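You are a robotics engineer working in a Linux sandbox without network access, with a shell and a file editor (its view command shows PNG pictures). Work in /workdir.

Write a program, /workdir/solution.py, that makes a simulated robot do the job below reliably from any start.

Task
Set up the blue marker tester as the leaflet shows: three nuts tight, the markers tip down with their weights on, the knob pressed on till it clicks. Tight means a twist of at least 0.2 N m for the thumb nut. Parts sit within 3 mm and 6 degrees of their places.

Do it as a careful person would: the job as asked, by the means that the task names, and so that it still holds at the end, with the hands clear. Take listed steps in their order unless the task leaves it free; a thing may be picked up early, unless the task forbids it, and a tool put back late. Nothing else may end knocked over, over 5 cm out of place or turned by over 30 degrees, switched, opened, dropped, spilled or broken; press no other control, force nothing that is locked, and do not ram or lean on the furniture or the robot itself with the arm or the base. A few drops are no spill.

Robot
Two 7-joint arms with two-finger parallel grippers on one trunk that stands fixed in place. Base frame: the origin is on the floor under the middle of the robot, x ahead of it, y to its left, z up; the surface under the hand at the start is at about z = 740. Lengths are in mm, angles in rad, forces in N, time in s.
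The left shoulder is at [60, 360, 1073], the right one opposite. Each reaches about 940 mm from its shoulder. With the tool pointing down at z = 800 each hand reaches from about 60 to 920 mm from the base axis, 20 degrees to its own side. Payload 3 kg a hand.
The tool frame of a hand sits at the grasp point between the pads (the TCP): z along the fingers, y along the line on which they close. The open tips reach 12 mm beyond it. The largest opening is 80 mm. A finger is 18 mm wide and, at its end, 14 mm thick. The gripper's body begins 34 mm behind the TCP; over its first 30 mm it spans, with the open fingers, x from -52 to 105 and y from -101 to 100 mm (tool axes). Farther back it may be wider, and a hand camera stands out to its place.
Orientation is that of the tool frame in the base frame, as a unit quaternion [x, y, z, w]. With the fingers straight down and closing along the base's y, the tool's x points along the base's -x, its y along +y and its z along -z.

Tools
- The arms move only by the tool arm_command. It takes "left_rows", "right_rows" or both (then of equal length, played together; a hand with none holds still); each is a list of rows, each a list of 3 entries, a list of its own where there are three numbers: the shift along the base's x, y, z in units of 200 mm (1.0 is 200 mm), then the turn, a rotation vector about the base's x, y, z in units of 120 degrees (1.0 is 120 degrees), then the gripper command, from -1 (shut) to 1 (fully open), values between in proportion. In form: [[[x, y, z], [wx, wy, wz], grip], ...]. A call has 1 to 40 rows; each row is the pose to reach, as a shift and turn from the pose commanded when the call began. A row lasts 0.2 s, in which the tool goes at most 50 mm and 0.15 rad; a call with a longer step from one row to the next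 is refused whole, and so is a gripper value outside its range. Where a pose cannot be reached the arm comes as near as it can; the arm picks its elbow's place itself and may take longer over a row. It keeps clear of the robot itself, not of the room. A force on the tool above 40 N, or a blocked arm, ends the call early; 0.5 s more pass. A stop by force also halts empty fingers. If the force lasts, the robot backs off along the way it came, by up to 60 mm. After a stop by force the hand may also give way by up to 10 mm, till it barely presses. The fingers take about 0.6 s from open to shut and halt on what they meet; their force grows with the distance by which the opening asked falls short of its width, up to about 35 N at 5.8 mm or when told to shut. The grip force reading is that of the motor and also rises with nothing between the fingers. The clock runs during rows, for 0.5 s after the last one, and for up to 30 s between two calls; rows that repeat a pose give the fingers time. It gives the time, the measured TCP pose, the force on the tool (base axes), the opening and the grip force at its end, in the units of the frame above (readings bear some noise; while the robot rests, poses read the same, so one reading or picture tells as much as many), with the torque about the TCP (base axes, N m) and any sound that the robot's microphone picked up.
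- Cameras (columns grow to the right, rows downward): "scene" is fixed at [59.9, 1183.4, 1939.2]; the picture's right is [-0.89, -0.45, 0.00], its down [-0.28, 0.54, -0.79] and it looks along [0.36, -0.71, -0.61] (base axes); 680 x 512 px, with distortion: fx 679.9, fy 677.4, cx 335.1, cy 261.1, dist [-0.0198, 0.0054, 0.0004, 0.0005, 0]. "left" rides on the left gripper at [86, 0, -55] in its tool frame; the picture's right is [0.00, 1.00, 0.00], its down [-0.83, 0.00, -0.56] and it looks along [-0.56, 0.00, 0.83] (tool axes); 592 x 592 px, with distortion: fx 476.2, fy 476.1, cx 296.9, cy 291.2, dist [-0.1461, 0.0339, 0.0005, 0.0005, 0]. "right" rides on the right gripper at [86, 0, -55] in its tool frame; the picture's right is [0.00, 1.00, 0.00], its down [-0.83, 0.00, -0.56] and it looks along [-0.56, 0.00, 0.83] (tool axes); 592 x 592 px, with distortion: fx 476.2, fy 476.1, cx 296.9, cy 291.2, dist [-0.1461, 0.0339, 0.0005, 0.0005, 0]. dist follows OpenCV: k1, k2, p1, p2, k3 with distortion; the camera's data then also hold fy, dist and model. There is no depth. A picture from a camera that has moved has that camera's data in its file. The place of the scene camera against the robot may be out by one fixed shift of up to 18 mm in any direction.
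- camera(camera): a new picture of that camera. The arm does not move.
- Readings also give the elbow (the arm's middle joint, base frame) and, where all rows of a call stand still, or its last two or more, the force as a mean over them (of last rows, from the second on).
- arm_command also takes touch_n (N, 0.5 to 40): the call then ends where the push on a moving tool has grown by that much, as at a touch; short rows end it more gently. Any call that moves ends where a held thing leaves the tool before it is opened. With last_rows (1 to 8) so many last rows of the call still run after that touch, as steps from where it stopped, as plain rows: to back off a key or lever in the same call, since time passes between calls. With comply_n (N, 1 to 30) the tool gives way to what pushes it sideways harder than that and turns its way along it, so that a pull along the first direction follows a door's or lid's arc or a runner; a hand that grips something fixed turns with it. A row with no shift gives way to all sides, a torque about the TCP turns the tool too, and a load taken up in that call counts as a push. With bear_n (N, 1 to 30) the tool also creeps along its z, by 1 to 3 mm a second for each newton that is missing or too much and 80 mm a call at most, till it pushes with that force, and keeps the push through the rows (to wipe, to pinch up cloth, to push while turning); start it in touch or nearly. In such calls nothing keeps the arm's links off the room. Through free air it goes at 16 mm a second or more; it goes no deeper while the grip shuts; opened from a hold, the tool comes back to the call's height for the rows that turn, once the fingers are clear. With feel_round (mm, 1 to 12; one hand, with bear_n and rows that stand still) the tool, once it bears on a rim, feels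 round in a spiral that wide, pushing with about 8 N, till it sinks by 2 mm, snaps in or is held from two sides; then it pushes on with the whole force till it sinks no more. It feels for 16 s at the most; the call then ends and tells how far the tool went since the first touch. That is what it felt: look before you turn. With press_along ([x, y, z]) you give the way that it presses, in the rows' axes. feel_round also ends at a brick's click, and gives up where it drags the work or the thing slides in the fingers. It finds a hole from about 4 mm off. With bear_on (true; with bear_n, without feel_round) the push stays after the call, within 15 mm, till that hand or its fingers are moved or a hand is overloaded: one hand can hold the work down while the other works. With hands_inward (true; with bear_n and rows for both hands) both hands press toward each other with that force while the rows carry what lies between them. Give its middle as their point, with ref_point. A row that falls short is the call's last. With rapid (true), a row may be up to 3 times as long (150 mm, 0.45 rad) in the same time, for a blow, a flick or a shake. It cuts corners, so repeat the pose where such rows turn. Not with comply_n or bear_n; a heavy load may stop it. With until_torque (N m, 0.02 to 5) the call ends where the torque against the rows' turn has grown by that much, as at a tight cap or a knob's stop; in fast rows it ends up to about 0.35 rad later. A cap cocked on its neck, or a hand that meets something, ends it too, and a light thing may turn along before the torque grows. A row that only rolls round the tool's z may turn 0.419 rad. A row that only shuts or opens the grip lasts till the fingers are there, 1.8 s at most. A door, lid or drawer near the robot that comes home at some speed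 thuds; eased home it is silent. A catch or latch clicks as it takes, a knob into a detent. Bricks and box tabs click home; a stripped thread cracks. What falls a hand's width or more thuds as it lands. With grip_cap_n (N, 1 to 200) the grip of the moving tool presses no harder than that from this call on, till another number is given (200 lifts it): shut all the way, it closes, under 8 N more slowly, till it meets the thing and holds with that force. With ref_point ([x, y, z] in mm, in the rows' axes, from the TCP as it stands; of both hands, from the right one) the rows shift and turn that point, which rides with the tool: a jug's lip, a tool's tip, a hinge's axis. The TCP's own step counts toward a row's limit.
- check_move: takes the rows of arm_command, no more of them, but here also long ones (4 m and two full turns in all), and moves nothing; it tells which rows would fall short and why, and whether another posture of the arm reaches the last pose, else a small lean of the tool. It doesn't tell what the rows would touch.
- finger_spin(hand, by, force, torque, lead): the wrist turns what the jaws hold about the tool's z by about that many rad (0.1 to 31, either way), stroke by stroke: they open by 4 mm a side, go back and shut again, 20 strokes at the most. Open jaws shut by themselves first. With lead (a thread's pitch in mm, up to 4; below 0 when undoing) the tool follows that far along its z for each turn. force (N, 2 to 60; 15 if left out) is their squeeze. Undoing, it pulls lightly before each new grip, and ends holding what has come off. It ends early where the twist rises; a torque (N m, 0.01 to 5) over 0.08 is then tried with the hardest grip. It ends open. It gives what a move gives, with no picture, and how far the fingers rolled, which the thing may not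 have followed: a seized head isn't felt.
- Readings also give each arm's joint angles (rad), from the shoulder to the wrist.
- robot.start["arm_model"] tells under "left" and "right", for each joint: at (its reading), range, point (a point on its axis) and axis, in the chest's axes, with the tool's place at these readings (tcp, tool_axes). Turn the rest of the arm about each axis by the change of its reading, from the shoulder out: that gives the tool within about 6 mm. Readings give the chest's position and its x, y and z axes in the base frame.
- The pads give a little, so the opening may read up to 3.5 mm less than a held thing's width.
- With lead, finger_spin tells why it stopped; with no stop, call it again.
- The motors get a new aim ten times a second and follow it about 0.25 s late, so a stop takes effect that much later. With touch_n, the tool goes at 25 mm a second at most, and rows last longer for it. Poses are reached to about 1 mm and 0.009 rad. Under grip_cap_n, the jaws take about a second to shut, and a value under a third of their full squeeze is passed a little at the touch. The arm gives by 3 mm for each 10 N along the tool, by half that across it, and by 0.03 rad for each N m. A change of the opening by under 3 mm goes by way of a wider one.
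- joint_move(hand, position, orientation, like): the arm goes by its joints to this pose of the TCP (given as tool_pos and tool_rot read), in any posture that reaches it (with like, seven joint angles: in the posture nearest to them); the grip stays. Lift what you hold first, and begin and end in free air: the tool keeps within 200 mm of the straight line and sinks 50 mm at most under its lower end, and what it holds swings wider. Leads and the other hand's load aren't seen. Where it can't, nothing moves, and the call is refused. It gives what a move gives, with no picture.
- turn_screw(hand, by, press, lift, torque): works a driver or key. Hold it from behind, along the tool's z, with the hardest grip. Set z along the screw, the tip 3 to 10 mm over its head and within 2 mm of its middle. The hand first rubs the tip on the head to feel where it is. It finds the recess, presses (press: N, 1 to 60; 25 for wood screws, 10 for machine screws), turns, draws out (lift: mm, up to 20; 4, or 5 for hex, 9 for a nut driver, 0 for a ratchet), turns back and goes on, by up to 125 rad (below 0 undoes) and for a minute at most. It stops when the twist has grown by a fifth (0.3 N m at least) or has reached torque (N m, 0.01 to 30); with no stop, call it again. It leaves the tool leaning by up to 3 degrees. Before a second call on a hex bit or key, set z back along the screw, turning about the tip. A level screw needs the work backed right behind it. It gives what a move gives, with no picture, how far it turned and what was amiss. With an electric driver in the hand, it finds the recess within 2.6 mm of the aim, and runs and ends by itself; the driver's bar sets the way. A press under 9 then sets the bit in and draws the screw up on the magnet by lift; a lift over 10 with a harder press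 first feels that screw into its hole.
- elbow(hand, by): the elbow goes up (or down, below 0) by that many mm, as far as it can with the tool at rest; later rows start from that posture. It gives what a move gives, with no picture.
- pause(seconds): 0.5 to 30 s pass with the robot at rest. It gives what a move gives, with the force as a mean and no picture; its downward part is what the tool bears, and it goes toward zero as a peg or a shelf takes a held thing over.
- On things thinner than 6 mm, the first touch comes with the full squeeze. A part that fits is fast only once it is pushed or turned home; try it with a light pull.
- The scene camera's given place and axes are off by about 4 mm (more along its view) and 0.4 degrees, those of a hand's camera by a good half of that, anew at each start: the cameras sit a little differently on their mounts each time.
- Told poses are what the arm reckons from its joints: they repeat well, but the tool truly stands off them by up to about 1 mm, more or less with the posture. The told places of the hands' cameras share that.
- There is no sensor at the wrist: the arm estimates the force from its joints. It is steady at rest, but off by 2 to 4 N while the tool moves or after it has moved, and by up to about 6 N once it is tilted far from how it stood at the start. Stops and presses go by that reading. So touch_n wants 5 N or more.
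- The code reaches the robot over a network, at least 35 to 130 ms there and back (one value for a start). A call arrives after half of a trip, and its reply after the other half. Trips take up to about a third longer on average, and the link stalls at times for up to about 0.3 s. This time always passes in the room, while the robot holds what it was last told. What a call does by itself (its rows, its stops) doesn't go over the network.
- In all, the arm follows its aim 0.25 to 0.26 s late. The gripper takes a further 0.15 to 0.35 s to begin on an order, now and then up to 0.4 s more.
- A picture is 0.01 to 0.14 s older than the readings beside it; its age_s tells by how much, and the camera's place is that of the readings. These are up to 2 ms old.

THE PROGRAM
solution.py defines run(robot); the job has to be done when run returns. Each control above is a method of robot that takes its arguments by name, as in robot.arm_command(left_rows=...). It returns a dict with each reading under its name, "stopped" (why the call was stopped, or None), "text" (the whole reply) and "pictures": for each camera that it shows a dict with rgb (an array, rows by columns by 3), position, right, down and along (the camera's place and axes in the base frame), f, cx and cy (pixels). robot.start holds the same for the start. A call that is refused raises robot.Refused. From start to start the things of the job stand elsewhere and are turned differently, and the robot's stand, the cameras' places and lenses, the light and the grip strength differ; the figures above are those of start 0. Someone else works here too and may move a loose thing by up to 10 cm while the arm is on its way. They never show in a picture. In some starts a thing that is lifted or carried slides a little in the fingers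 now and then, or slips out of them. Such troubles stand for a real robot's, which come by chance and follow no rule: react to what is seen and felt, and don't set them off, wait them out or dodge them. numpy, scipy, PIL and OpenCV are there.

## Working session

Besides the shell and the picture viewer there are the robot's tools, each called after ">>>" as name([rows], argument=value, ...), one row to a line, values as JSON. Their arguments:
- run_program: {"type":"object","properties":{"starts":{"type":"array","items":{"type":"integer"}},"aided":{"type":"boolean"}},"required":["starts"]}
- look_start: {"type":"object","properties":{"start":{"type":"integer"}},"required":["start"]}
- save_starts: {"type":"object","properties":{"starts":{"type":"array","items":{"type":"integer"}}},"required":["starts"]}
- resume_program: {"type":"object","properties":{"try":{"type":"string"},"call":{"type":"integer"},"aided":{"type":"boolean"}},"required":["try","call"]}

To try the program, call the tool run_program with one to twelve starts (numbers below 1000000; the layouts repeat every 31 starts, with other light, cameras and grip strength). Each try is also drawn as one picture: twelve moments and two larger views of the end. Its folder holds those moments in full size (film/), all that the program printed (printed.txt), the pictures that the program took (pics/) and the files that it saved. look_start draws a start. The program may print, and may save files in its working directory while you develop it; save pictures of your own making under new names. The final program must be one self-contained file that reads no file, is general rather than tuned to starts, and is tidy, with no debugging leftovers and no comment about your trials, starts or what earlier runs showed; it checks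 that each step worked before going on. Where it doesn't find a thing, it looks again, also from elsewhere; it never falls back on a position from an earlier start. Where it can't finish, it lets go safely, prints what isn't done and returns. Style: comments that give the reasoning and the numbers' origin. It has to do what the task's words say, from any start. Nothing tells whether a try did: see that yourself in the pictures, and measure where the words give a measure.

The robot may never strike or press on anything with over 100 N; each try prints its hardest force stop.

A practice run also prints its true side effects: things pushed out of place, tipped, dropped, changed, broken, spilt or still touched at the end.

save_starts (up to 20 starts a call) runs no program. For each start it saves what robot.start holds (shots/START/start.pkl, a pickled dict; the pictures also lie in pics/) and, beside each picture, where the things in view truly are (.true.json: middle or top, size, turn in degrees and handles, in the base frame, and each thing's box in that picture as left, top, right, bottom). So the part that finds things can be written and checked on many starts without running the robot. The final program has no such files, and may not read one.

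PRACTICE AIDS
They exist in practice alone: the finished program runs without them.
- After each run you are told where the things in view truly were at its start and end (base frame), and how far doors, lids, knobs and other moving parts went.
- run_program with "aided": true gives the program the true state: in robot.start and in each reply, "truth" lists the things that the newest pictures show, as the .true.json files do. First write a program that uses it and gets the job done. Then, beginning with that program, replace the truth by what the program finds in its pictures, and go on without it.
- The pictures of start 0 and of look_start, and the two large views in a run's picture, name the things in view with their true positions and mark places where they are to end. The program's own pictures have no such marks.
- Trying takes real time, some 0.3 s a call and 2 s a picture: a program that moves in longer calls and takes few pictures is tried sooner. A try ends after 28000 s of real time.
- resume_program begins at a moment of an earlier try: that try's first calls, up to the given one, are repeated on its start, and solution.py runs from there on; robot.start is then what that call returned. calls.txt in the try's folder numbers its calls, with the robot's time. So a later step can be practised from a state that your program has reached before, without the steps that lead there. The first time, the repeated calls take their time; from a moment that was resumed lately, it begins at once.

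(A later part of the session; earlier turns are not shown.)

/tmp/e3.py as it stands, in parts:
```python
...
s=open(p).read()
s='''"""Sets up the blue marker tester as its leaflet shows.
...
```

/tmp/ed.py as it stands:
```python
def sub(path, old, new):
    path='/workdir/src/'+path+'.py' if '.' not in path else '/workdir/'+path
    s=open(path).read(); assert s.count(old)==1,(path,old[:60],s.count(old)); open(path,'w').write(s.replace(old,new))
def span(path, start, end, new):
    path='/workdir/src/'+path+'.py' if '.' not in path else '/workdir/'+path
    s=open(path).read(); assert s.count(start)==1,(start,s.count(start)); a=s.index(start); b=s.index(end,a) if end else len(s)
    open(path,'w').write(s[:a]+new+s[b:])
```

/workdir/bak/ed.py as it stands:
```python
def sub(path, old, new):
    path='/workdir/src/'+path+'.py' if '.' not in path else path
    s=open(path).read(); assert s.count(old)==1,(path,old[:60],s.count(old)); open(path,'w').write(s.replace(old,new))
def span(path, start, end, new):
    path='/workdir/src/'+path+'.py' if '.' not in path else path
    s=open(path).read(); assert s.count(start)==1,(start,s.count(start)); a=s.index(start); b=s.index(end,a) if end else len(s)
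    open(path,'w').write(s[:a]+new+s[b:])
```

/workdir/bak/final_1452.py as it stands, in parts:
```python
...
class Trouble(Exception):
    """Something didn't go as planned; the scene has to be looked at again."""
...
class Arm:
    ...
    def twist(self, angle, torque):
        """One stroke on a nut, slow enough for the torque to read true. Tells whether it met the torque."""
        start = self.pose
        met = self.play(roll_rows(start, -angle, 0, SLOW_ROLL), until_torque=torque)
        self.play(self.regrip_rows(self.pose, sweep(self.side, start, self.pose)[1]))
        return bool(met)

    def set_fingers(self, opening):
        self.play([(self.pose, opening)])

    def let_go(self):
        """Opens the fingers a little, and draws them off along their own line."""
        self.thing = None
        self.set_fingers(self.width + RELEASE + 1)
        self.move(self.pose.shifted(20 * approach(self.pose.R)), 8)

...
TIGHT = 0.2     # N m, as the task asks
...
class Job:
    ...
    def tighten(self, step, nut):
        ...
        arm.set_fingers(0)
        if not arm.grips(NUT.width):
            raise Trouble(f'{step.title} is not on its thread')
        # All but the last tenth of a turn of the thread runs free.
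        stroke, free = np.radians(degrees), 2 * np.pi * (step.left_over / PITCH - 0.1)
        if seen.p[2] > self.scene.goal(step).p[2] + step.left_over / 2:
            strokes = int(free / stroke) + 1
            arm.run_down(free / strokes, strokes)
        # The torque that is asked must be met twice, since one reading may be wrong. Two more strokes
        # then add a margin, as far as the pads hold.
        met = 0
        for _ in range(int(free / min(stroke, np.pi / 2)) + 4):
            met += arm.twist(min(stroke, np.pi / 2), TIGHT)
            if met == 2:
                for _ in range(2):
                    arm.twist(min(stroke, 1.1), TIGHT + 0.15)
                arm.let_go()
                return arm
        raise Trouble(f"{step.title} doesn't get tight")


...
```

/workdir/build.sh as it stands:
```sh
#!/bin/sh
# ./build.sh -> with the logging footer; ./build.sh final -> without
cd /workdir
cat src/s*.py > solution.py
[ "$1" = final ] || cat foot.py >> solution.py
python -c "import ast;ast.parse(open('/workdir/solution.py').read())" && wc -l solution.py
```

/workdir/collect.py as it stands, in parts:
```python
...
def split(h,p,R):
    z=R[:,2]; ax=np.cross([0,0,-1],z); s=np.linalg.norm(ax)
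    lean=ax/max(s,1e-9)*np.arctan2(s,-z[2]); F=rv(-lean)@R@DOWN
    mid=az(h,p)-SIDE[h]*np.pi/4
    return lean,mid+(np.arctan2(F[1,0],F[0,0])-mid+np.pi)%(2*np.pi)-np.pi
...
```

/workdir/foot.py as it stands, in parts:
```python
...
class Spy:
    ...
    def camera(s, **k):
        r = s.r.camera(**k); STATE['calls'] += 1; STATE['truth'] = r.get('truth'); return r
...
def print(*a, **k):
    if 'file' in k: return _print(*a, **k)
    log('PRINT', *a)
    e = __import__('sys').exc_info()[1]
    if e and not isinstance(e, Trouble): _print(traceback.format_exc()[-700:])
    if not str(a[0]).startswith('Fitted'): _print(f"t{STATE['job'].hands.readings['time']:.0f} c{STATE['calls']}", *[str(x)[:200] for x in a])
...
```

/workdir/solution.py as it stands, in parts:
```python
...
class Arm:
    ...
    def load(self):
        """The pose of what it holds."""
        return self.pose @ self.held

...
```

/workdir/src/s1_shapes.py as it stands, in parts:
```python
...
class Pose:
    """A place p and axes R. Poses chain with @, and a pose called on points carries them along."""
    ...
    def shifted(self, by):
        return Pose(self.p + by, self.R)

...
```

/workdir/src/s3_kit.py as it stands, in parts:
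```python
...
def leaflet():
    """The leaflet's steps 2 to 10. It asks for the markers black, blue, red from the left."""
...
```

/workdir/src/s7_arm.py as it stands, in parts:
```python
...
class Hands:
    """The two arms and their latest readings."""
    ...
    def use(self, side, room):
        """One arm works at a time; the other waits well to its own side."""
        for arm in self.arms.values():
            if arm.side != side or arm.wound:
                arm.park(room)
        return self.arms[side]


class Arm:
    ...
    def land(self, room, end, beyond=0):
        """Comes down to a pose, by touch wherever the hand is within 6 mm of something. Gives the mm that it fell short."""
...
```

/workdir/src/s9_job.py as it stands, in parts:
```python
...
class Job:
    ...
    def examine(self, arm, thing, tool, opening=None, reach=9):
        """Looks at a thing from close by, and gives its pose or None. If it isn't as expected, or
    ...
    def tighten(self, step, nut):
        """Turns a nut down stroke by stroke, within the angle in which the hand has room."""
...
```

View /tmp/g.png

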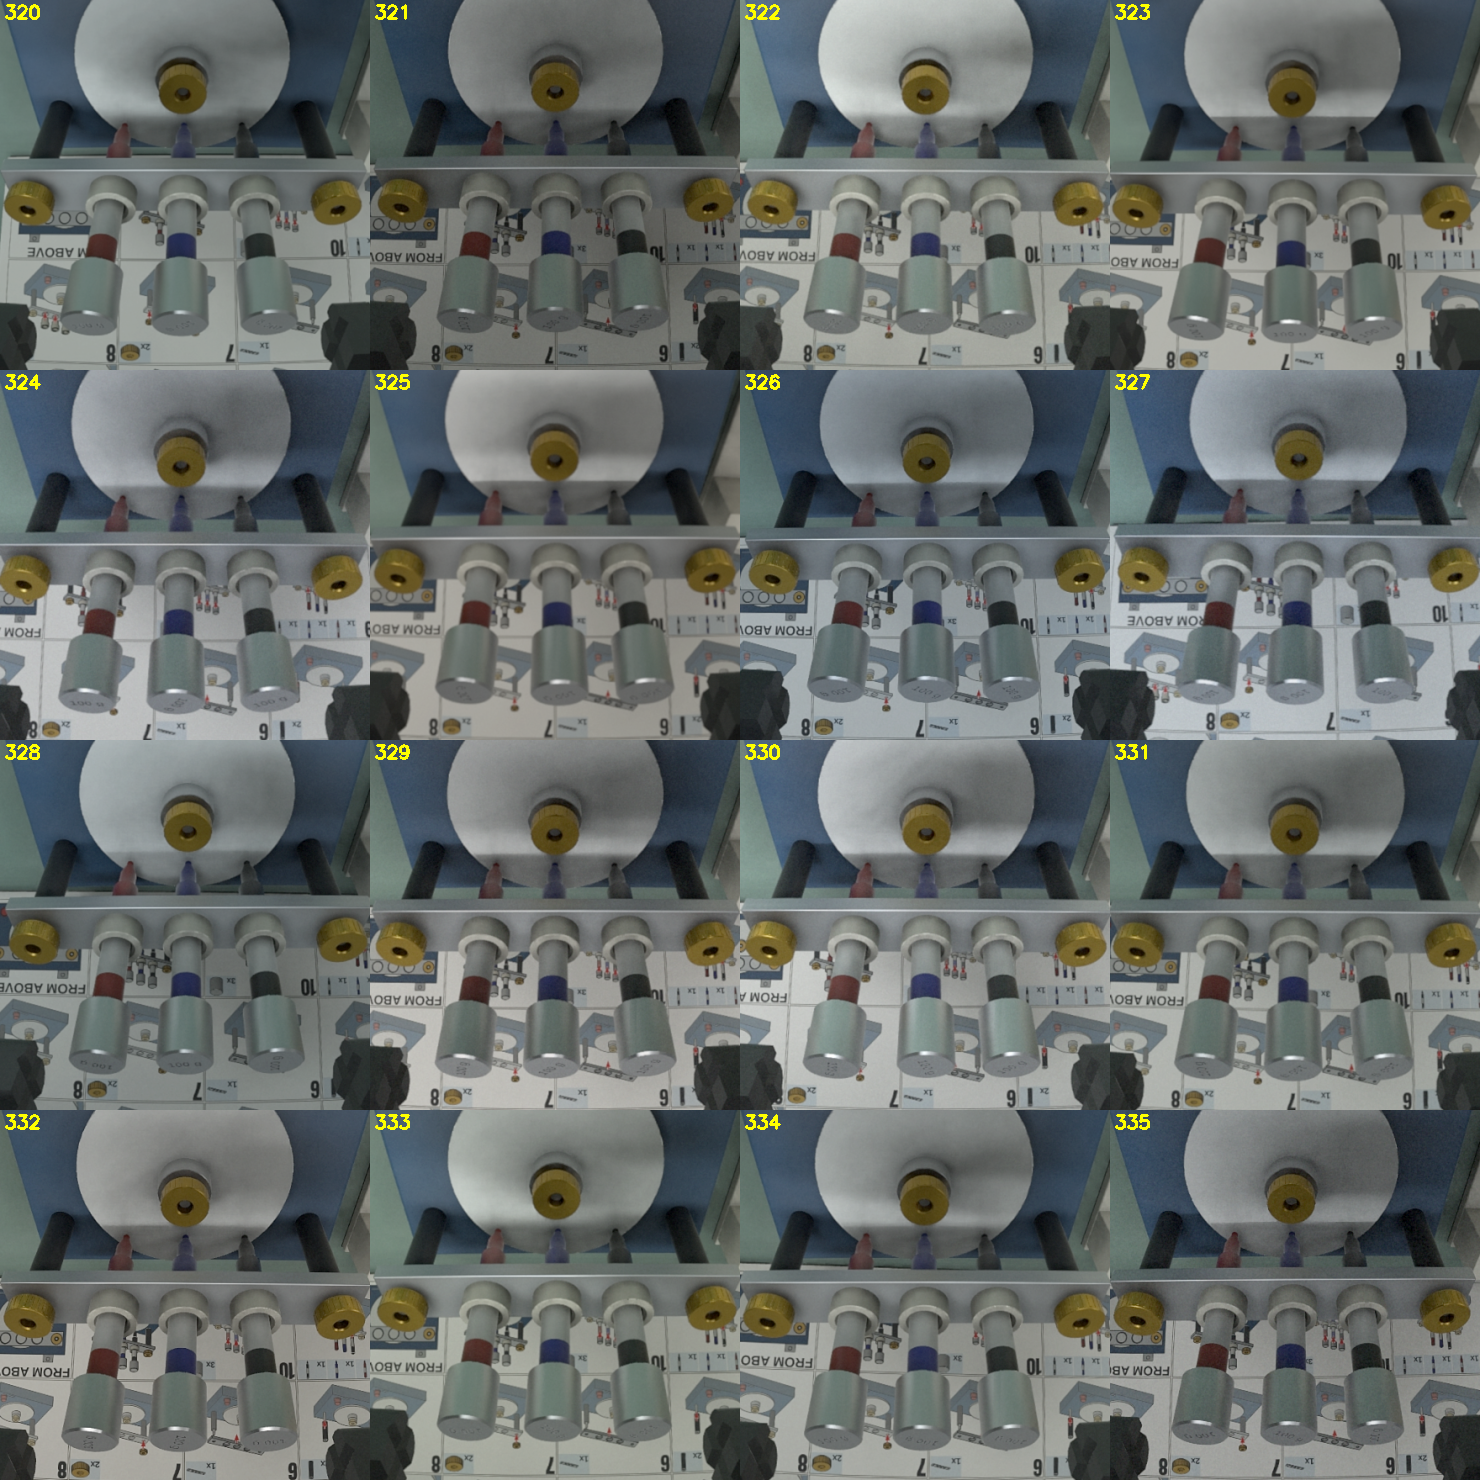

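```bash
cd /workdir && export OMP_NUM_THREADS=1 && python - <<'E'
import glob,json,os,re
run='runs/050_start329'
C=[(int(l.split()[0]),float(l.split()[1]),l.split()[3]) for l in open(run+'/calls.txt')]
prev=0; out=[]
for n,t,w in C:
    if 470<t<740: out.append(f"{n}{'c' if w=='camera' else ''}:{t-prev:.1f}")
    prev=t
print(' '.join(out))
for f in sorted(glob.glob(run+'/pics/*.json')):
    k=int(os.path.basename(f)[:3])
    if 240<k<420:
        d=json.load(open(f)); print(os.path.basename(f)[:-5],[round(x) for x in d['position']],end=' | ')
E
echo; grep -n "def play" -A32 solution.py | sed -n 1,50p; grep -n "def regrip_rows" -A12 solution.py; grep -n "SLOW_ROLL =" solution.py; grep -n "^def roll_rows" -A8 solution.py
```

```text
214:12.8 215:12.6 216:12.4 217:13.3 218:12.4 219:12.8 220:1.7 221:8.2 222:2.6 223:7.2 224:2.9 225:2.8 226:2.4 227:1.4 228:2.3 229:1.5 230:2.4 231:1.2 232:1.3 233:2.0 234c:0.1 235:5.4 236c:0.0 237:2.5 238:1.9 239:2.2 240:1.2 241:1.3 242:5.0 243c:0.1 244:1.8 245:4.6 246:1.2 247:1.8 248:1.4 249:2.6 250c:0.1 251:4.5 252c:0.1 253:2.6 254:0.9 255:2.2 256:1.2 257:1.4 258:4.6 259c:0.0 260:2.1 261:4.6 262:1.1 263:1.2 264:1.4 265:2.8 266c:0.0 267:4.2 268c:0.1 269:1.0 270:1.0 271:2.2 272:1.6 273:1.4 274:3.6 275c:0.1 276:4.0 277:1.7 278:1.2 279:0.9 280:1.6 281:1.4 282:2.0 283c:0.1 284:2.6 285c:0.0 286:1.2 287:1.0 288:2.1 289:1.2 290:1.4 291:3.6 292c:0.1 293:1.9 294:1.6 295:1.6 296:1.4 297:1.4 298c:0.0 299:4.1 300c:0.1 301:2.0 302:1.0 303:2.2 304:1.1 305:9.8 306:11.3
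242_right [814, -202, 947] | 271_right [815, -200, 939] | 273_right [682, -18, 944] | 280_right [792, -151, 975] | 288_right [792, -141, 951] | 290_right [645, 20, 982] | 297_right [731, -307, 967] | 304_right [738, -299, 950] | 307_right [544, -8, 866] | 314_right [792, -225, 958] | 322_right [791, -228, 976] | 324_right [434, -327, 868] | 332_right [747, -127, 956] | 338_right [746, -129, 994] | 340_right [882, -51, 996] | 368_right [882, -48, 988] | 372_left [666, 238, 872] | 374_left [617, 217, 875] | 385_left [457, 152, 873] | 388_right [478, -18, 868] | 395_right [739, -298, 956] | 402_right [737, -299, 994] | 404_right [879, -250, 996] | 
1622:    def play(self, rows, **options):
1623-        """Plays rows; only a stop that the options ask for is no trouble."""
1624-        stop = self.hands.drive({self: rows}, **options)
1625-        if self.thing and ('left the tool' in (stop or '') or not self.grips(self.grasp.width)):
1626-            name, self.thing = self.thing.kind.name, None
1627-            raise Trouble(f'the {name} slipped out of the {self.side} hand')
1628-        if stop and (not options or 'passed its limit' in stop):
1629-            raise Trouble(f'the {self.side} arm met something: {stop}')
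1630-        return stop
1631-
1632-    def grips(self, width):
1633-        """The pads give, so the opening reads up to 3.5 mm less than what they hold."""
1634-        return width - 4.5 < self.width < width + 3
1635-
1636-    def move(self, end, step=20):
1637-        rows = self.leg(self.pose, end, step)
1638-        self.play(rows + rows[-1:])
1639-
1640-    def feel(self, *corners, force=TOUCH):
1641-        """Goes slowly from corner to corner, and tells whether it met something on the way."""
1642-        rows = [row for start, end in zip(corners, corners[1:]) for row in self.leg(start, end, 5)]
1643-        return bool(self.play(rows + rows[-1:], touch_n=force))
1644-
1645-    def regrip_rows(self, start, angle):
1646-        """The rows that let go of a nut, roll back by the angle and grip it again."""
1647-        wide = NUT.width + RELEASE
1648-        back = roll_rows(start, angle, wide, ROW_ROLL)
1649-        return [(start, wide), *back, (back[-1][0], 0)]
1650-
1651-    def run_down(self, angle, strokes):
1652-        """Turns a nut down the free part of its thread."""
1653-        down = roll_rows(self.pose, -angle, 0, ROW_ROLL)
1654-        self.play((down + down[-1:] + self.regrip_rows(down[-1][0], angle)) * strokes)
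1645:    def regrip_rows(self, start, angle):
1646-        """The rows that let go of a nut, roll back by the angle and grip it again."""
1647-        wide = NUT.width + RELEASE
1648-        back = roll_rows(start, angle, wide, ROW_ROLL)
1649-        return [(start, wide), *back, (back[-1][0], 0)]
1650-
1651-    def run_down(self, angle, strokes):
1652-        """Turns a nut down the free part of its thread."""
1653-        down = roll_rows(self.pose, -angle, 0, ROW_ROLL)
1654-        self.play((down + down[-1:] + self.regrip_rows(down[-1][0], angle)) * strokes)
1655-
1656-    def twist(self, angle, torque):
1657-        """One stroke on a nut, slow enough for the torque to read true. Tells whether it met the torque."""
1529:SLOW_ROLL = 0.065               # at this pace the torque reads true to 0.05 N m
1759:def roll_rows(start, angle, opening, step):
1760-    """The rows of a turn about the vertical. Only a hand that stands straight may roll faster than it turns."""
1761-    axis, step = (-start.axis, step) if start.tilt > 178.5 else (UP, min(step, ROW_TURN))
1762-    return [(Pose(start.p, turn(a * axis) @ start.R), opening) for a in np.linspace(0, angle, int(abs(angle) / step) + 2)[1:]]
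1763-
1764-
1765-def looking_from(side, eye, yaw, pitch):
1766-    """The tool pose that puts the camera at eye, or as near to it as the arm reaches."""
1767-    R = about_z(yaw) @ turn([0, np.radians(pitch), 0]) @ DOWN
```

```bash
cd /workdir && python - <<'E'
for run in ('runs/050_start329','runs/050_start333','runs/050_start330'):
    C=[(int(l.split()[0]),float(l.split()[1]),l.split()[3]) for l in open(run+'/calls.txt')]
    d=[(n,t-(C[i-1][1] if i else 0),w) for i,(n,t,w) in enumerate(C)]
    print(run)
    i=0
    while i<len(d):
        if d[i][1]>8.5 and i+1<len(d) and d[i+1][1]>8.5:
            j=i
            while d[j][2]!='camera': j+=1
            print('  ',d[i][0],'-',d[j][0],' '.join(f'{x[1]:.1f}' for x in d[i:j])); i=j
        i+=1
E
```

```text
runs/050_start329
   214 - 234 12.8 12.6 12.4 13.3 12.4 12.8 1.7 8.2 2.6 7.2 2.9 2.8 2.4 1.4 2.3 1.5 2.4 1.2 1.3 2.0
   305 - 326 9.8 11.3 11.7 10.0 10.7 2.8 3.6 2.4 5.5 2.8 6.4 2.9 1.0 1.6 1.1 2.3 3.6 2.2 1.1 1.4 2.0
   365 - 382 10.2 10.5 11.6 9.8 11.0 2.8 4.3 2.5 1.4 1.6 4.8 2.7 5.2 2.8 1.4 1.4 2.0
runs/050_start333
   138 - 158 12.4 12.9 12.3 12.2 13.1 12.4 1.7 7.6 2.7 3.9 2.3 5.2 2.6 1.2 1.3 0.9 1.6 1.1 1.4 1.9
   229 - 246 10.0 10.9 11.3 10.1 10.2 2.5 2.4 2.6 4.0 2.6 4.3 2.8 5.5 2.8 1.1 1.3 2.0
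   268 - 289 10.2 10.3 11.5 10.9 10.4 2.5 5.9 3.2 1.1 1.3 5.6 2.7 3.1 2.9 1.1 2.3 1.1 2.3 1.2 1.3 2.0
runs/050_start330
   155 - 177 12.0 12.4 12.6 13.2 12.8 12.7 1.8 8.0 3.4 6.0 4.1 1.4 2.4 1.0 1.6 1.3 2.4 1.2 2.8 1.0 1.4 2.0
   252 - 273 10.2 10.4 11.2 10.1 10.5 2.9 6.8 3.2 6.4 3.0 2.9 2.2 1.4 2.4 2.0 2.2 1.8 2.2 1.0 1.4 2.0
   310 - 331 10.4 11.4 11.2 10.8 10.4 2.8 5.6 3.2 6.0 3.0 3.1 2.8 1.0 1.9 1.1 1.6 1.1 2.4 1.4 1.4 2.1
```

```bash
cd /workdir && cmp solution.py bak/final_1452.py && cat > solution.py <<'E'
import numpy as np


def nuts(reply):
    return [t for t in reply.get('truth', []) if 'nut' in str(t.get('name', t))]


def run(robot):
    print({k: robot.start[k] for k in ('right_tool_pos', 'right_torque', 'right_grip_width', 'right_finger_force')})
    print(nuts(robot.camera(camera='right')))
    for k in range(16):
        r = robot.arm_command(right_rows=[[[0, 0, 0], [0, 0, -0.04 / 2.0944], -1]] * 3)
        print(k, r['right_torque'], r['stopped'])
        if k % 4 == 3:
            print(nuts(robot.camera(camera='right')))
    robot.arm_command(right_rows=[[[0, 0, 0], [0, 0, 0], 0]] * 4)
    robot.arm_command(right_rows=[[[0, 0, 0.1], [0, 0, 0], 0], [[0, 0, 0.2], [0, 0, 0], 0]])
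    print(nuts(robot.camera(camera='right')))
E
sed -n 376,383p runs/050_start329/calls.txt
```

```text
376 944.2 s arm_command
377 949.4 s arm_command
378 952.2 s arm_command
379 953.6 s arm_command
380 955.0 s arm_command
381 957.0 s arm_command
382 957.1 s camera
383 963.1 s arm_command
```

>>> resume_program(try="050_start329", call=378, aided=true)

```text
start 329: the program ran to its end; ended at 974 s after 24 calls; force stops 0; side effects: none; picture: runs/051_start329/film.png
truly, at the start (base frame, mm): thrust ring middle [536.0, 98.0, 745.0], turned 175.0 degrees; test disc middle [666.0, -387.0, 750.0], turned -179.0 degrees; pillar middle [770.0, 116.0, 785.0], turned -90.0 degrees; pillar middle [770.0, 70.0, 785.0], turned -90.0 degrees; bridge bar middle [622.0, -197.0, 745.0], turned -81.0 degrees; guide bush middle [528.0, -88.0, 755.0], turned -128.0 degrees; test marker middle [820.0, 69.0, 820.0], turned -90.0 degrees; load weight middle [847.0, -22.0, 754.0], turned 168.0 degrees; guide bush middle [642.0, -140.0, 755.0], turned 176.0 degrees; test marker middle [820.0, 23.0, 820.0], turned -90.0 degrees; load weight middle [833.0, 232.0, 754.0], turned -150.0 degrees; guide bush middle [620.0, 100.0, 765.0], turned 107.0 degrees; test marker middle [818.0, 116.0, 820.0], turned -90.0 degrees; load weight middle [882.0, 150.0, 754.0], turned 145.0 degrees; thumb nut middle [668.0, 149.0, 752.0], turned -64.0 degrees; thumb nut middle [664.0, -286.0, 752.0], turned 171.0 degrees
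truly, at the end (base frame, mm): thrust ring middle [751.0, -140.0, 785.0], turned 138.0 degrees; test disc middle [750.0, -140.0, 800.0], turned -67.0 degrees; pillar middle [792.0, -228.0, 815.0], turned -45.0 degrees; pillar middle [792.0, -52.0, 815.0], turned -16.0 degrees; bridge bar middle [792.0, -140.0, 855.0], turned -90.0 degrees; test marker middle [820.0, 69.0, 820.0], turned -90.0 degrees; load weight middle [489.0, 168.0, 754.0], turned -179.0 degrees; guide bush middle [639.0, -140.0, 755.0], turned 176.0 degrees; test marker middle [820.0, 22.0, 820.0], turned -90.0 degrees; load weight middle [833.0, 232.0, 754.0], turned -150.0 degrees; guide bush middle [620.0, 100.0, 765.0], turned 107.0 degrees; test marker middle [818.0, 116.0, 820.0], turned -90.0 degrees; load weight middle [882.0, 150.0, 754.0], turned 145.0 degrees; thumb nut middle [792.0, -228.0, 867.0], turned -105.0 degrees; thumb nut middle [792.0, -52.0, 867.0], turned -178.0 degrees; thumb nut middle [750.0, -140.0, 817.0], turned -92.0 degrees
{'right_tool_pos': [793.1, -227.7, 874.5], 'right_torque': [0.08, 0.29, 0.08], 'right_grip_width': 26.2, 'right_finger_force': 30.2}
[{'name': 'thumb nut', 'centre': [792.0, -228.0, 868.0], 'size': [27.0, 26.0, 15.0], 'yaw': -70.0, 'tilt': 0, 'foot_top_z': [860.0, 875.0]}, {'name': 'thumb nut', 'centre': [792.0, -52.0, 867.0], 'size': [27.0, 26.0, 15.0], 'yaw': -178.0, 'tilt': 0, 'foot_top_z': [860.0, 875.0]}]
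0 [0.37, -0.02, 0.13] None
1 [0.26, 0.09, 0.28] None
2 [0.2, 0.04, 0.02] None
3 [0.38, 0.01, 0.03] None
[{'name': 'thumb nut', 'centre': [792.0, -228.0, 867.0], 'size': [27.0, 26.0, 15.0], 'yaw': -79.0, 'tilt': 0, 'foot_top_z': [860.0, 875.0]}, {'name': 'thumb nut', 'centre': [792.0, -52.0, 867.0], 'size': [27.0, 26.0, 15.0], 'yaw': -178.0, 'tilt': 0, 'foot_top_z': [860.0, 875.0]}]
4 [0.09, 0.23, 0.1] None
5 [-0.01, 0.15, 0.23] None
6 [-0.11, 0.35, 0.26] None
7 [0.09, 0.05, 0.01] None
[{'name': 'thumb nut', 'centre': [792.0, -228.0, 867.0], 'size': [27.0, 26.0, 15.0], 'yaw': -89.0, 'tilt': 0, 'foot_top_z': [860.0, 875.0]}, {'name': 'thumb nut', 'centre': [792.0, -52.0, 867.0], 'size': [27.0, 26.0, 15.0], 'yaw': -178.0, 'tilt': 0, 'foot_top_z': [860.0, 875.0]}]
8 [0.17, 0.09, 0.03] None
9 [0.21, 0.1, 0.22] None
10 [0.14, 0.0, 0.17] None
11 [0.0, 0.07, 0.18] None
[{'name': 'thumb nut', 'centre': [792.0, -228.0, 867.0], 'size': [27.0, 26.0, 15.0], 'yaw': -97.0, 'tilt': 0, 'foot_top_z': [860.0, 875.0]}, {'name': 'thumb nut', 'centre': [792.0, -52.0, 867.0], 'size': [27.0, 26.0, 15.0], 'yaw': -178.0, 'tilt': 0, 'foot_top_z': [860.0, 875.0]}]
12 [0.06, 0.25, 0.1] None
13 [0.22, 0.08, 0.12] None
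14 [0.14, 0.15, 0.12] None
15 [0.06, -0.07, 0.18] None
[{'name': 'thumb nut', 'centre': [792.0, -228.0, 867.0], 'size': [27.0, 26.0, 15.0], 'yaw': -105.0, 'tilt': 0, 'foot_top_z': [860.0, 875.0]}, {'name': 'thumb nut', 'centre': [792.0, -52.0, 867.0], 'size': [27.0, 26.0, 15.0], 'yaw': -178.0, 'tilt': 0, 'foot_top_z': [860.0, 875.0]}]
[{'name': 'thumb nut', 'centre': [792.0, -228.0, 867.0], 'size': [27.0, 26.0, 15.0], 'yaw': -105.0, 'tilt': 0, 'foot_top_z': [860.0, 875.0]}, {'name': 'thumb nut', 'centre': [792.0, -52.0, 867.0], 'size': [27.0, 26.0, 15.0], 'yaw': -178.0, 'tilt': 0, 'foot_top_z': [860.0, 875.0]}]
```

```bash
cd /workdir && cp solution.py /tmp/probe_nut.py && cp bak/final_1452.py solution.py && cmp solution.py runs/050_start329/solution.py && echo restored
```

```text
restored
```

```bash
cd /workdir && export OMP_NUM_THREADS=1 && python - <<'E'
exec(open('/tmp/ed.py').read())
sub('s9_job','''        # The torque that is asked must be met twice, since one reading may be wrong. Two more strokes
        # then add a margin, as far as the pads hold.
        met = 0
        for _ in range(int(free / min(stroke, np.pi / 2)) + 4):
            met += arm.twist(min(stroke, np.pi / 2), TIGHT)
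            if met == 2:
                for _ in range(2):
                    arm.twist(min(stroke, 1.1), TIGHT + 0.15)
                arm.let_go()
                return arm
        raise Trouble(f"{step.title} doesn't get tight")
''','''        if not arm.twist_until(TIGHT, min(stroke, np.pi / 2), free + 2 * np.pi):
            raise Trouble(f"{step.title} doesn't get tight")
        # The reading may err by nearly as much as is asked, so the nut may still run free. A higher torque
        # rules that out. Where the pads can't hold so much they slip, and a whole turn more rules it out.
        arm.twist_until(TIGHT + 0.15, min(stroke, 1.1), 2 * np.pi)
        arm.let_go()
        return arm
''')
sub('s7_arm','''    def set_fingers(self, opening):''','''    def twist_until(self, torque, stroke, most):
        """Strokes that make up this angle at the most. Tells whether two met the torque, since one reading may be wrong."""
        met = 0
        for _ in range(int(most / stroke) + 1):
            met += self.twist(stroke, torque)
            if met == 2:
                return True
        return False

    def set_fingers(self, opening):''')
sub('s7_arm','# at this pace the torque reads true to 0.05 N m','# at this pace the torque mostly reads true to 0.1 N m')
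E
./build.sh final && cp solution.py bak/final_1650.py && diff bak/final_1452.py solution.py; grep -n "^class Hands" -A22 solution.py; grep -n "^class Arm" -A14 solution.py; grep -n "^PITCH" solution.py; grep -n "def plan_strokes" -A16 solution.py
python - <<'E'
import glob
for run in sorted(glob.glob('/workdir/runs/049_*')+glob.glob('/workdir/runs/050_*')):
    C=[(int(l.split()[0]),float(l.split()[1]),l.split()[3]) for l in open(run+'/calls.txt')]
    d=[(n,t-(C[i-1][1] if i else 0),w) for i,(n,t,w) in enumerate(C)]
    i=0; out=[]
    while i<len(d)-2:
        if min(x[1] for x in d[i:i+3])>8.5:
            j=i
            while d[j][2]!='camera': j+=1
            k=i
            while d[k][1]>8.5: k+=1
            seq=[x[1] for x in d[k:j]]
            out.append(' '.join(f'{x:.1f}' for x in seq[:-3][::-1][1::2][::-1])); i=j
        i+=1
    print(run[-3:],' | '.join(out))
E
```

```text
2536 solution.py
1529c1529
< SLOW_ROLL = 0.065               # at this pace the torque reads true to 0.05 N m
---
> SLOW_ROLL = 0.065               # at this pace the torque mostly reads true to 0.1 N m
1662a1663,1671
>     def twist_until(self, torque, stroke, most):
>         """Strokes that make up this angle at the most. Tells whether two met the torque, since one reading may be wrong."""
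>         met = 0
>         for _ in range(int(most / stroke) + 1):
>             met += self.twist(stroke, torque)
>             if met == 2:
>                 return True
>         return False
> 
2509,2519c2518,2524
<         # The torque that is asked must be met twice, since one reading may be wrong. Two more strokes
<         # then add a margin, as far as the pads hold.
<         met = 0
<         for _ in range(int(free / min(stroke, np.pi / 2)) + 4):
<             met += arm.twist(min(stroke, np.pi / 2), TIGHT)
<             if met == 2:
<                 for _ in range(2):
<                     arm.twist(min(stroke, 1.1), TIGHT + 0.15)
<                 arm.let_go()
<                 return arm
<         raise Trouble(f"{step.title} doesn't get tight")
---
>         if not arm.twist_until(TIGHT, min(stroke, np.pi / 2), free + 2 * np.pi):
>             raise Trouble(f"{step.title} doesn't get tight")
>         # The reading may err by nearly as much as is asked, so the nut may still run free. A higher torque
>         # rules that out. Where the pads can't hold so much they slip, and a whole turn more rules it out.
>         arm.twist_until(TIGHT + 0.15, min(stroke, 1.1), 2 * np.pi)
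>         arm.let_go()
>         return arm
1538:class Hands:
1539-    """The two arms and their latest readings."""
1540-
1541-    def __init__(self, robot):
1542-        self.robot, self.readings = robot, robot.start
1543-        self.clicked = False
1544-        self.arms = {side: Arm(self, side) for side in SIDES}
1545-
1546-    def drive(self, paths, **options):
1547-        """Plays rows of (pose, opening) for one arm or both. Gives the reason of a stop, or None."""
1548-        origins = {arm: arm.pose for arm in paths}
1549-        length = max(map(len, paths.values()))
1550-        for first in range(0, length, 40):
1551-            rows = {}
1552-            for arm, path in paths.items():
1553-                origin = origins[arm]
1554-                piece = (path + path[-1:] * length)[first:min(first + 40, length)]
1555-                rows[arm.side + '_rows'] = [[((pose.p - origin.p) / 200).tolist(),
1556-                                             (turn_vector(pose.R @ origin.R.T) / np.radians(120)).tolist(),
1557-                                             min(float(opening), 80) / 40 - 1] for pose, opening in piece]
1558-                origins[arm], arm.opening = piece[-1]
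1559-            try:
1560-                self.readings = self.robot.arm_command(**rows, **options)
1576:class Arm:
1577-    def __init__(self, hands, side):
1578-        self.hands, self.side = hands, side
1579-        self.opening = self.width           # as last told
1580-        self.mount, self.cast = None, None  # of its camera, once they are measured
1581-        self.thing, self.held = None, None  # what it holds, and that thing's pose in the tool frame
1582-        self.grasp, self.source = None, None  # how it took that thing, and from where
1583-
1584-    def reading(self, name):
1585-        return self.hands.readings[f'{self.side}_{name}']
1586-
1587-    @property
1588-    def pose(self):
1589-        return Pose(self.reading('tool_pos'), Rotation.from_quat(self.reading('tool_rot')).as_matrix())
1590-
495:PITCH = 1.25  # of the M8 threads
1420:def plan_strokes(room, nut):
1421-    """The hand that turns a nut best, its first pose, and the degrees that it can then turn clockwise."""
1422-    best = 0, None, None, 0
1423-    for side, pitch in itertools.product(SIDES, (0, 3, -3, 6, -6, 10, -10, 15, -15)):
1424-        R = turn([0, np.radians(pitch), 0]) @ DOWN
1425-        ps, Rs = round_about(NUT, nut, Pose([0, 0, 7.8 + abs(pitch) / 8], R))
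1426-        roll = lean_and_roll(side, ps, Rs)[2]
1427-        free = (np.abs(roll) < np.radians(116)) & (stretch(side, ps + 15 * UP, Rs) < SPAN)
1428-        if free.any():
1429-            free[free] = room.sinking(side, ps[free], Rs[free], NUT.width, NUT.width + RELEASE)[:, 2] <= 0
1430-        for is_free, run in itertools.groupby(np.argsort(-roll), key=lambda i: free[i]):
1431-            run = list(run)
1432-            angle = 7.5 * (len(run) - 1)
1433-            # Only a hand that stands straight on the nut may roll fast.
1434-            worth = angle / (1 + 0.3 * abs(pitch)) * is_free
1435-            if worth > best[0]:
1436-                best = worth, side, Pose(ps[run[0]], Rs[run[0]]), angle
320 5.6 7.6 1.5 1.2 1.1 1.3 | 7.2 6.5 4.3 1.4 1.4 | 6.4 6.8 1.9 2.4 4.5 4.8
321 7.9 8.9 3.3 0.9 | 8.8 5.6 3.6 2.0 2.0 2.2 | 8.2 3.7 4.0 1.9
322 5.6 5.6 3.1 0.9 1.2 1.3 | 6.8 5.6 3.8 1.6 1.7 2.2 | 7.2 7.2 3.5 1.1 1.0 1.0
323 5.6 5.6 1.8 1.9 4.7 2.3 | 7.1 5.5 1.8 2.6 2.8 5.2 | 6.8 6.3 1.9 2.2 2.3 3.3
324 6.4 2.3 7.3 2.4 2.3 | 7.2 5.9 4.8 1.3 1.1 | 2.3 7.2 5.6 1.2 1.4 0.9
325 5.6 6.4 3.8 1.4 1.8 1.7 | 6.3 5.6 2.6 1.1 3.6 1.0 | 6.4 6.0 3.6 1.1 1.5 1.4
326 7.2 5.6 1.0 1.0 2.5 1.6 | 5.6 7.6 3.4 1.0 1.3 1.2 | 6.1 7.7 2.7 0.9 1.2 1.1
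327 6.3 8.0 2.1 1.4 1.9 2.5 | 5.6 5.7 2.5 0.9 1.0 1.1 | 5.6 6.4 1.5 1.4 1.6 1.8
328 5.6 5.7 2.6 2.1 3.2 3.8 | 5.6 5.0 1.0 3.3 1.3 | 5.6 5.7 2.9 1.1 1.5 1.3
329 8.2 7.2 2.8 1.4 1.5 | 3.6 5.5 6.4 1.0 1.1 3.6 | 4.3 1.4 4.8 5.2
330 8.0 6.0 1.4 1.0 1.3 1.2 | 6.8 6.4 2.9 1.4 2.0 1.8 | 5.6 6.0 3.1 1.0 1.1 1.1
331 1.6 5.5 8.6 3.1 5.2 | 5.6 2.2 5.5 2.9 4.3 1.5 | 4.7 7.2 4.4 2.9
332 5.7 5.8 1.2 1.5 2.1 5.2 | 7.1 5.6 6.0 1.7 2.0 | 5.6 10.0 1.4 3.9 1.9 2.0
333 7.6 3.9 5.2 1.2 0.9 | 2.4 4.0 4.3 5.5 | 5.9 1.1 5.6 3.1 1.1 1.1
334 6.4 6.7 1.3 1.4 1.8 2.5 | 6.4 6.7 4.2 1.1 1.9 1.7 | 6.3 5.6 4.1 1.3 1.4 1.6
335 7.3 5.7 3.9 1.8 1.7 1.6 | 5.6 5.7 1.5 1.3 1.7 1.7 | 3.3 5.7 2.0 4.4 1.4
```

```bash
cd /workdir && cat > /tmp/foot_nut.py <<'E'


def run(robot):
    def nuts():
        return [(t['centre'], t['yaw']) for t in robot.camera(camera='right').get('truth', []) if 'nut' in t['name']]
    hands = Hands(robot)
    arm = hands.arms['right']
    print('before', nuts())
    plain = arm.twist

    def twist(angle, torque):
        met = plain(angle, torque)
        print('stroke', met, nuts())
        return met
    arm.twist = twist
    print('met twice', arm.twist_until(TIGHT + 0.15, 1.1, 2 * np.pi))
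    for k in range(8):
        r = robot.arm_command(right_rows=[[[0, 0, 0], [0, 0, -0.02 / 2.0944], -1]] * 3)
        print(k, r['right_torque'][2], nuts() if k % 2 else '')
    hands.readings = r
    arm.let_go()
    print('after', nuts())
E
cat bak/final_1650.py /tmp/foot_nut.py > solution.py
```

```text
(no output)
```

>>> resume_program(try="050_start329", call=378, aided=true)

```text
start 329: the program ran to its end; ended at 976 s after 22 calls; force stops 0; side effects: none; picture: runs/052_start329/film.png
truly, at the start (base frame, mm): thrust ring middle [536.0, 98.0, 745.0], turned 175.0 degrees; test disc middle [666.0, -387.0, 750.0], turned -179.0 degrees; pillar middle [770.0, 116.0, 785.0], turned -90.0 degrees; pillar middle [770.0, 70.0, 785.0], turned -90.0 degrees; bridge bar middle [622.0, -197.0, 745.0], turned -81.0 degrees; guide bush middle [528.0, -88.0, 755.0], turned -128.0 degrees; test marker middle [820.0, 69.0, 820.0], turned -90.0 degrees; load weight middle [847.0, -22.0, 754.0], turned 168.0 degrees; guide bush middle [642.0, -140.0, 755.0], turned 176.0 degrees; test marker middle [820.0, 23.0, 820.0], turned -90.0 degrees; load weight middle [833.0, 232.0, 754.0], turned -150.0 degrees; guide bush middle [620.0, 100.0, 765.0], turned 107.0 degrees; test marker middle [818.0, 116.0, 820.0], turned -90.0 degrees; load weight middle [882.0, 150.0, 754.0], turned 145.0 degrees; thumb nut middle [668.0, 149.0, 752.0], turned -64.0 degrees; thumb nut middle [664.0, -286.0, 752.0], turned 171.0 degrees
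truly, at the end (base frame, mm): test disc middle [750.0, -140.0, 800.0], turned -67.0 degrees; pillar middle [792.0, -228.0, 815.0], turned -45.0 degrees; pillar middle [792.0, -52.0, 815.0], turned -16.0 degrees; bridge bar middle [792.0, -140.0, 855.0], turned -90.0 degrees; guide bush middle [528.0, -88.0, 755.0], turned -128.0 degrees; test marker middle [820.0, 69.0, 820.0], turned -90.0 degrees; guide bush middle [639.0, -140.0, 755.0], turned 176.0 degrees; test marker middle [820.0, 22.0, 820.0], turned -90.0 degrees; load weight middle [833.0, 232.0, 754.0], turned -150.0 degrees; guide bush middle [620.0, 100.0, 765.0], turned 107.0 degrees; test marker middle [818.0, 116.0, 820.0], turned -90.0 degrees; load weight middle [882.0, 150.0, 754.0], turned 145.0 degrees; thumb nut middle [792.0, -228.0, 867.0], turned -112.0 degrees; thumb nut middle [792.0, -52.0, 867.0], turned -178.0 degrees; thumb nut middle [750.0, -140.0, 817.0], turned -92.0 degrees; speed knob middle [692.0, -222.0, 789.0], turned 38.0 degrees
before [([792.0, -228.0, 868.0], -70.0), ([792.0, -52.0, 867.0], -178.0), ([750.0, -140.0, 817.0], -92.0)]
stroke True [([792.0, -228.0, 867.0], -103.0), ([792.0, -52.0, 867.0], -178.0), ([750.0, -140.0, 817.0], -92.0)]
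stroke True [([792.0, -228.0, 867.0], -111.0), ([792.0, -52.0, 867.0], -178.0), ([750.0, -140.0, 817.0], -92.0)]
met twice True
0 0.26 
1 0.36 [([792.0, -228.0, 867.0], -112.0), ([792.0, -52.0, 867.0], -178.0), ([750.0, -140.0, 817.0], -92.0)]
2 0.27 
3 0.15 [([792.0, -228.0, 867.0], -112.0), ([792.0, -52.0, 867.0], -178.0), ([750.0, -140.0, 817.0], -92.0)]
4 0.04 
5 0.07 [([792.0, -228.0, 867.0], -112.0), ([792.0, -52.0, 867.0], -178.0), ([750.0, -140.0, 817.0], -92.0)]
6 0.06 
7 0.18 [([792.0, -228.0, 867.0], -112.0), ([792.0, -52.0, 867.0], -178.0), ([750.0, -140.0, 817.0], -92.0)]
after [([792.0, -228.0, 867.0], -112.0), ([792.0, -52.0, 867.0], -178.0), ([750.0, -140.0, 817.0], -92.0)]
```

```bash
cd /workdir && cp bak/final_1650.py solution.py && sed -n 238,247p runs/050_start333/calls.txt; python - <<'E'
import glob,json,os
for f in sorted(glob.glob('/workdir/runs/050_start333/pics/*.json')):
    k=int(os.path.basename(f)[:3])
    if 240<k<290:
        d=json.load(open(f)); print(os.path.basename(f)[:-5],[round(x) for x in d['position']],end=' | ')
E
```

```text
238 560.6 s arm_command
239 564.9 s arm_command
240 567.7 s arm_command
241 573.2 s arm_command
242 576.0 s arm_command
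243 577.1 s arm_command
244 578.4 s arm_command
245 580.4 s arm_command
246 580.5 s camera
247 584.6 s arm_command
243_right [791, -229, 976] | 245_right [498, -305, 867] | 252_right [749, -128, 956] | 259_right [747, -129, 995] | 261_right [882, -52, 996] | 286_right [881, -51, 988] | 288_right [570, 139, 868] | 
```

```bash
cd /workdir && cat bak/final_1650.py /tmp/foot_nut.py > solution.py
```

```text
(no output)
```

>>> resume_program(try="050_start333", call=242, aided=true)

```text
start 333: the program ran to its end; ended at 597 s after 22 calls; force stops 0; side effects: none; picture: runs/053_start333/film.png
truly, at the start (base frame, mm): thrust ring middle [838.0, 181.0, 745.0], turned -145.0 degrees; test disc middle [721.0, -368.0, 750.0], turned -107.0 degrees; pillar middle [770.0, 116.0, 785.0], turned -90.0 degrees; pillar middle [770.0, 70.0, 785.0], turned -90.0 degrees; bridge bar middle [480.0, 95.0, 745.0], turned -77.0 degrees; guide bush middle [601.0, -191.0, 755.0], turned -2.0 degrees; test marker middle [820.0, 68.0, 820.0], turned -90.0 degrees; load weight middle [558.0, 117.0, 754.0], turned 31.0 degrees; guide bush middle [693.0, 246.0, 755.0], turned 140.0 degrees; test marker middle [820.0, 22.0, 820.0], turned -90.0 degrees; load weight middle [782.0, 199.0, 754.0], turned -69.0 degrees; guide bush middle [693.0, 105.0, 765.0], turned -161.0 degrees; test marker middle [818.0, 116.0, 820.0], turned -90.0 degrees; load weight middle [850.0, -126.0, 754.0], turned -130.0 degrees; thumb nut middle [618.0, -110.0, 747.0], turned 93.0 degrees; thumb nut middle [617.0, 216.0, 747.0], turned -134.0 degrees
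truly, at the end (base frame, mm): thrust ring middle [751.0, -140.0, 785.0], turned -155.0 degrees; test disc middle [750.0, -140.0, 800.0], turned -91.0 degrees; pillar middle [792.0, -228.0, 815.0], turned 0.0 degrees; pillar middle [792.0, -52.0, 815.0], turned -21.0 degrees; bridge bar middle [792.0, -139.0, 855.0], turned -90.0 degrees; guide bush middle [601.0, -191.0, 755.0], turned -2.0 degrees; test marker middle [820.0, 68.0, 820.0], turned -90.0 degrees; load weight middle [558.0, 117.0, 754.0], turned 31.0 degrees; guide bush middle [693.0, 246.0, 755.0], turned 140.0 degrees; test marker middle [820.0, 22.0, 820.0], turned -90.0 degrees; load weight middle [782.0, 199.0, 754.0], turned -69.0 degrees; guide bush middle [693.0, 105.0, 765.0], turned -161.0 degrees; test marker middle [818.0, 116.0, 820.0], turned -90.0 degrees; load weight middle [535.0, -152.0, 754.0], turned -55.0 degrees; thumb nut middle [750.0, -140.0, 817.0], turned 100.0 degrees; thumb nut middle [617.0, 216.0, 747.0], turned -134.0 degrees
before [([750.0, -140.0, 817.0], 100.0), ([617.0, 216.0, 747.0], -134.0)]
stroke True [([750.0, -140.0, 817.0], 100.0), ([617.0, 216.0, 747.0], -134.0)]
stroke True [([750.0, -140.0, 817.0], 100.0), ([617.0, 216.0, 747.0], -134.0)]
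met twice True
0 0.43 
1 0.37 [([750.0, -140.0, 817.0], 100.0), ([617.0, 216.0, 747.0], -134.0)]
2 0.56 
3 0.73 [([750.0, -140.0, 817.0], 100.0), ([617.0, 216.0, 747.0], -134.0)]
4 0.55 
5 0.54 [([750.0, -140.0, 817.0], 100.0), ([617.0, 216.0, 747.0], -134.0)]
6 0.46 
7 0.47 [([750.0, -140.0, 817.0], 100.0), ([617.0, 216.0, 747.0], -134.0)]
after [([750.0, -140.0, 817.0], 100.0), ([617.0, 216.0, 747.0], -134.0)]
```

```bash
cd /workdir && cp bak/final_1650.py solution.py && OMP_NUM_THREADS=1 python -c "import solution; print('ok')" && tail -12 solution.py && grep -c "truth" solution.py
```

```text
ok


def run(robot):
    job = Job(robot)
    try:
        job.work()
    finally:
        job.finish()
        if job.undone:
            print('Not done: ' + ', '.join(step.title for step in job.undone) + '.')
        else:
            print('The tester is set up.' if job.exact else 'All is fitted, but a weight may be over 3 mm off its place.')
0
```

```bash
cd /workdir && sed -n 1,9p runs/053_start333/calls.txt; echo; tail -22 runs/053_start333/calls.txt | head -8; echo; tail -22 runs/052_start329/calls.txt | head -8; cmp solution.py bak/final_1650.py && echo final in place
```

```text
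1 2.2 s arm_command
2 4.5 s arm_command
3 8.0 s arm_command
4 8.0 s camera
5 8.1 s camera
6 10.0 s arm_command
7 10.1 s camera
8 10.1 s camera
9 12.1 s arm_command

243 576.0 s camera
244 579.7 s arm_command
245 581.9 s arm_command
246 581.9 s camera
247 583.0 s arm_command
248 584.8 s arm_command
249 584.8 s camera
250 586.0 s arm_command

379 952.2 s camera
380 956.2 s arm_command
381 958.5 s arm_command
382 958.6 s camera
383 961.3 s arm_command
384 963.7 s arm_command
385 963.7 s camera
386 964.9 s arm_command
final in place
```

```bash
cd /workdir && OMP_NUM_THREADS=1 python - <<'E'
from unittest.mock import MagicMock
import numpy as np, solution as S
step=[s for s in S.leaflet() if s.kind is S.NUT][1]
goal=S.Pose([792,-52,867.5]); S.plan_strokes=lambda room,g:('right',S.Pose([792,-52,875],S.DOWN),200)
for name,seq in (('plain',[0,0,1,1,1,1]),('false stops',[1,1,0,0,0,1,1]),('pads slip',[0,0,1,1]+[0]*20),('never',[0]*60)):
    job=MagicMock(); arm=job.hands.use.return_value; job.scene.goal.return_value=goal
    job.examine.return_value=goal.shifted(step.left_over*S.UP); arm.land.return_value=0
    it=iter(seq); log=[]
    arm.twist=lambda a,t:(log.append(round(t,2)),bool(next(it)))[1]
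    arm.twist_until=lambda *a:S.Arm.twist_until(arm,*a)
    try: r=S.Job.tighten(job,step,MagicMock()) is arm and arm.let_go.called
    except S.Trouble as e: r=e
    print(name,r,len(log),log[:12])
E
awk 'length>140' solution.py | wc -l; cmp solution.py bak/final_1650.py && echo final
```

```text
plain True 6 [0.2, 0.2, 0.2, 0.2, 0.35, 0.35]
false stops True 7 [0.2, 0.2, 0.35, 0.35, 0.35, 0.35, 0.35]
pads slip True 10 [0.2, 0.2, 0.2, 0.2, 0.35, 0.35, 0.35, 0.35, 0.35, 0.35]
never the left nut doesn't get tight 26 [0.2, 0.2, 0.2, 0.2, 0.2, 0.2, 0.2, 0.2, 0.2, 0.2, 0.2, 0.2]
0
final
```

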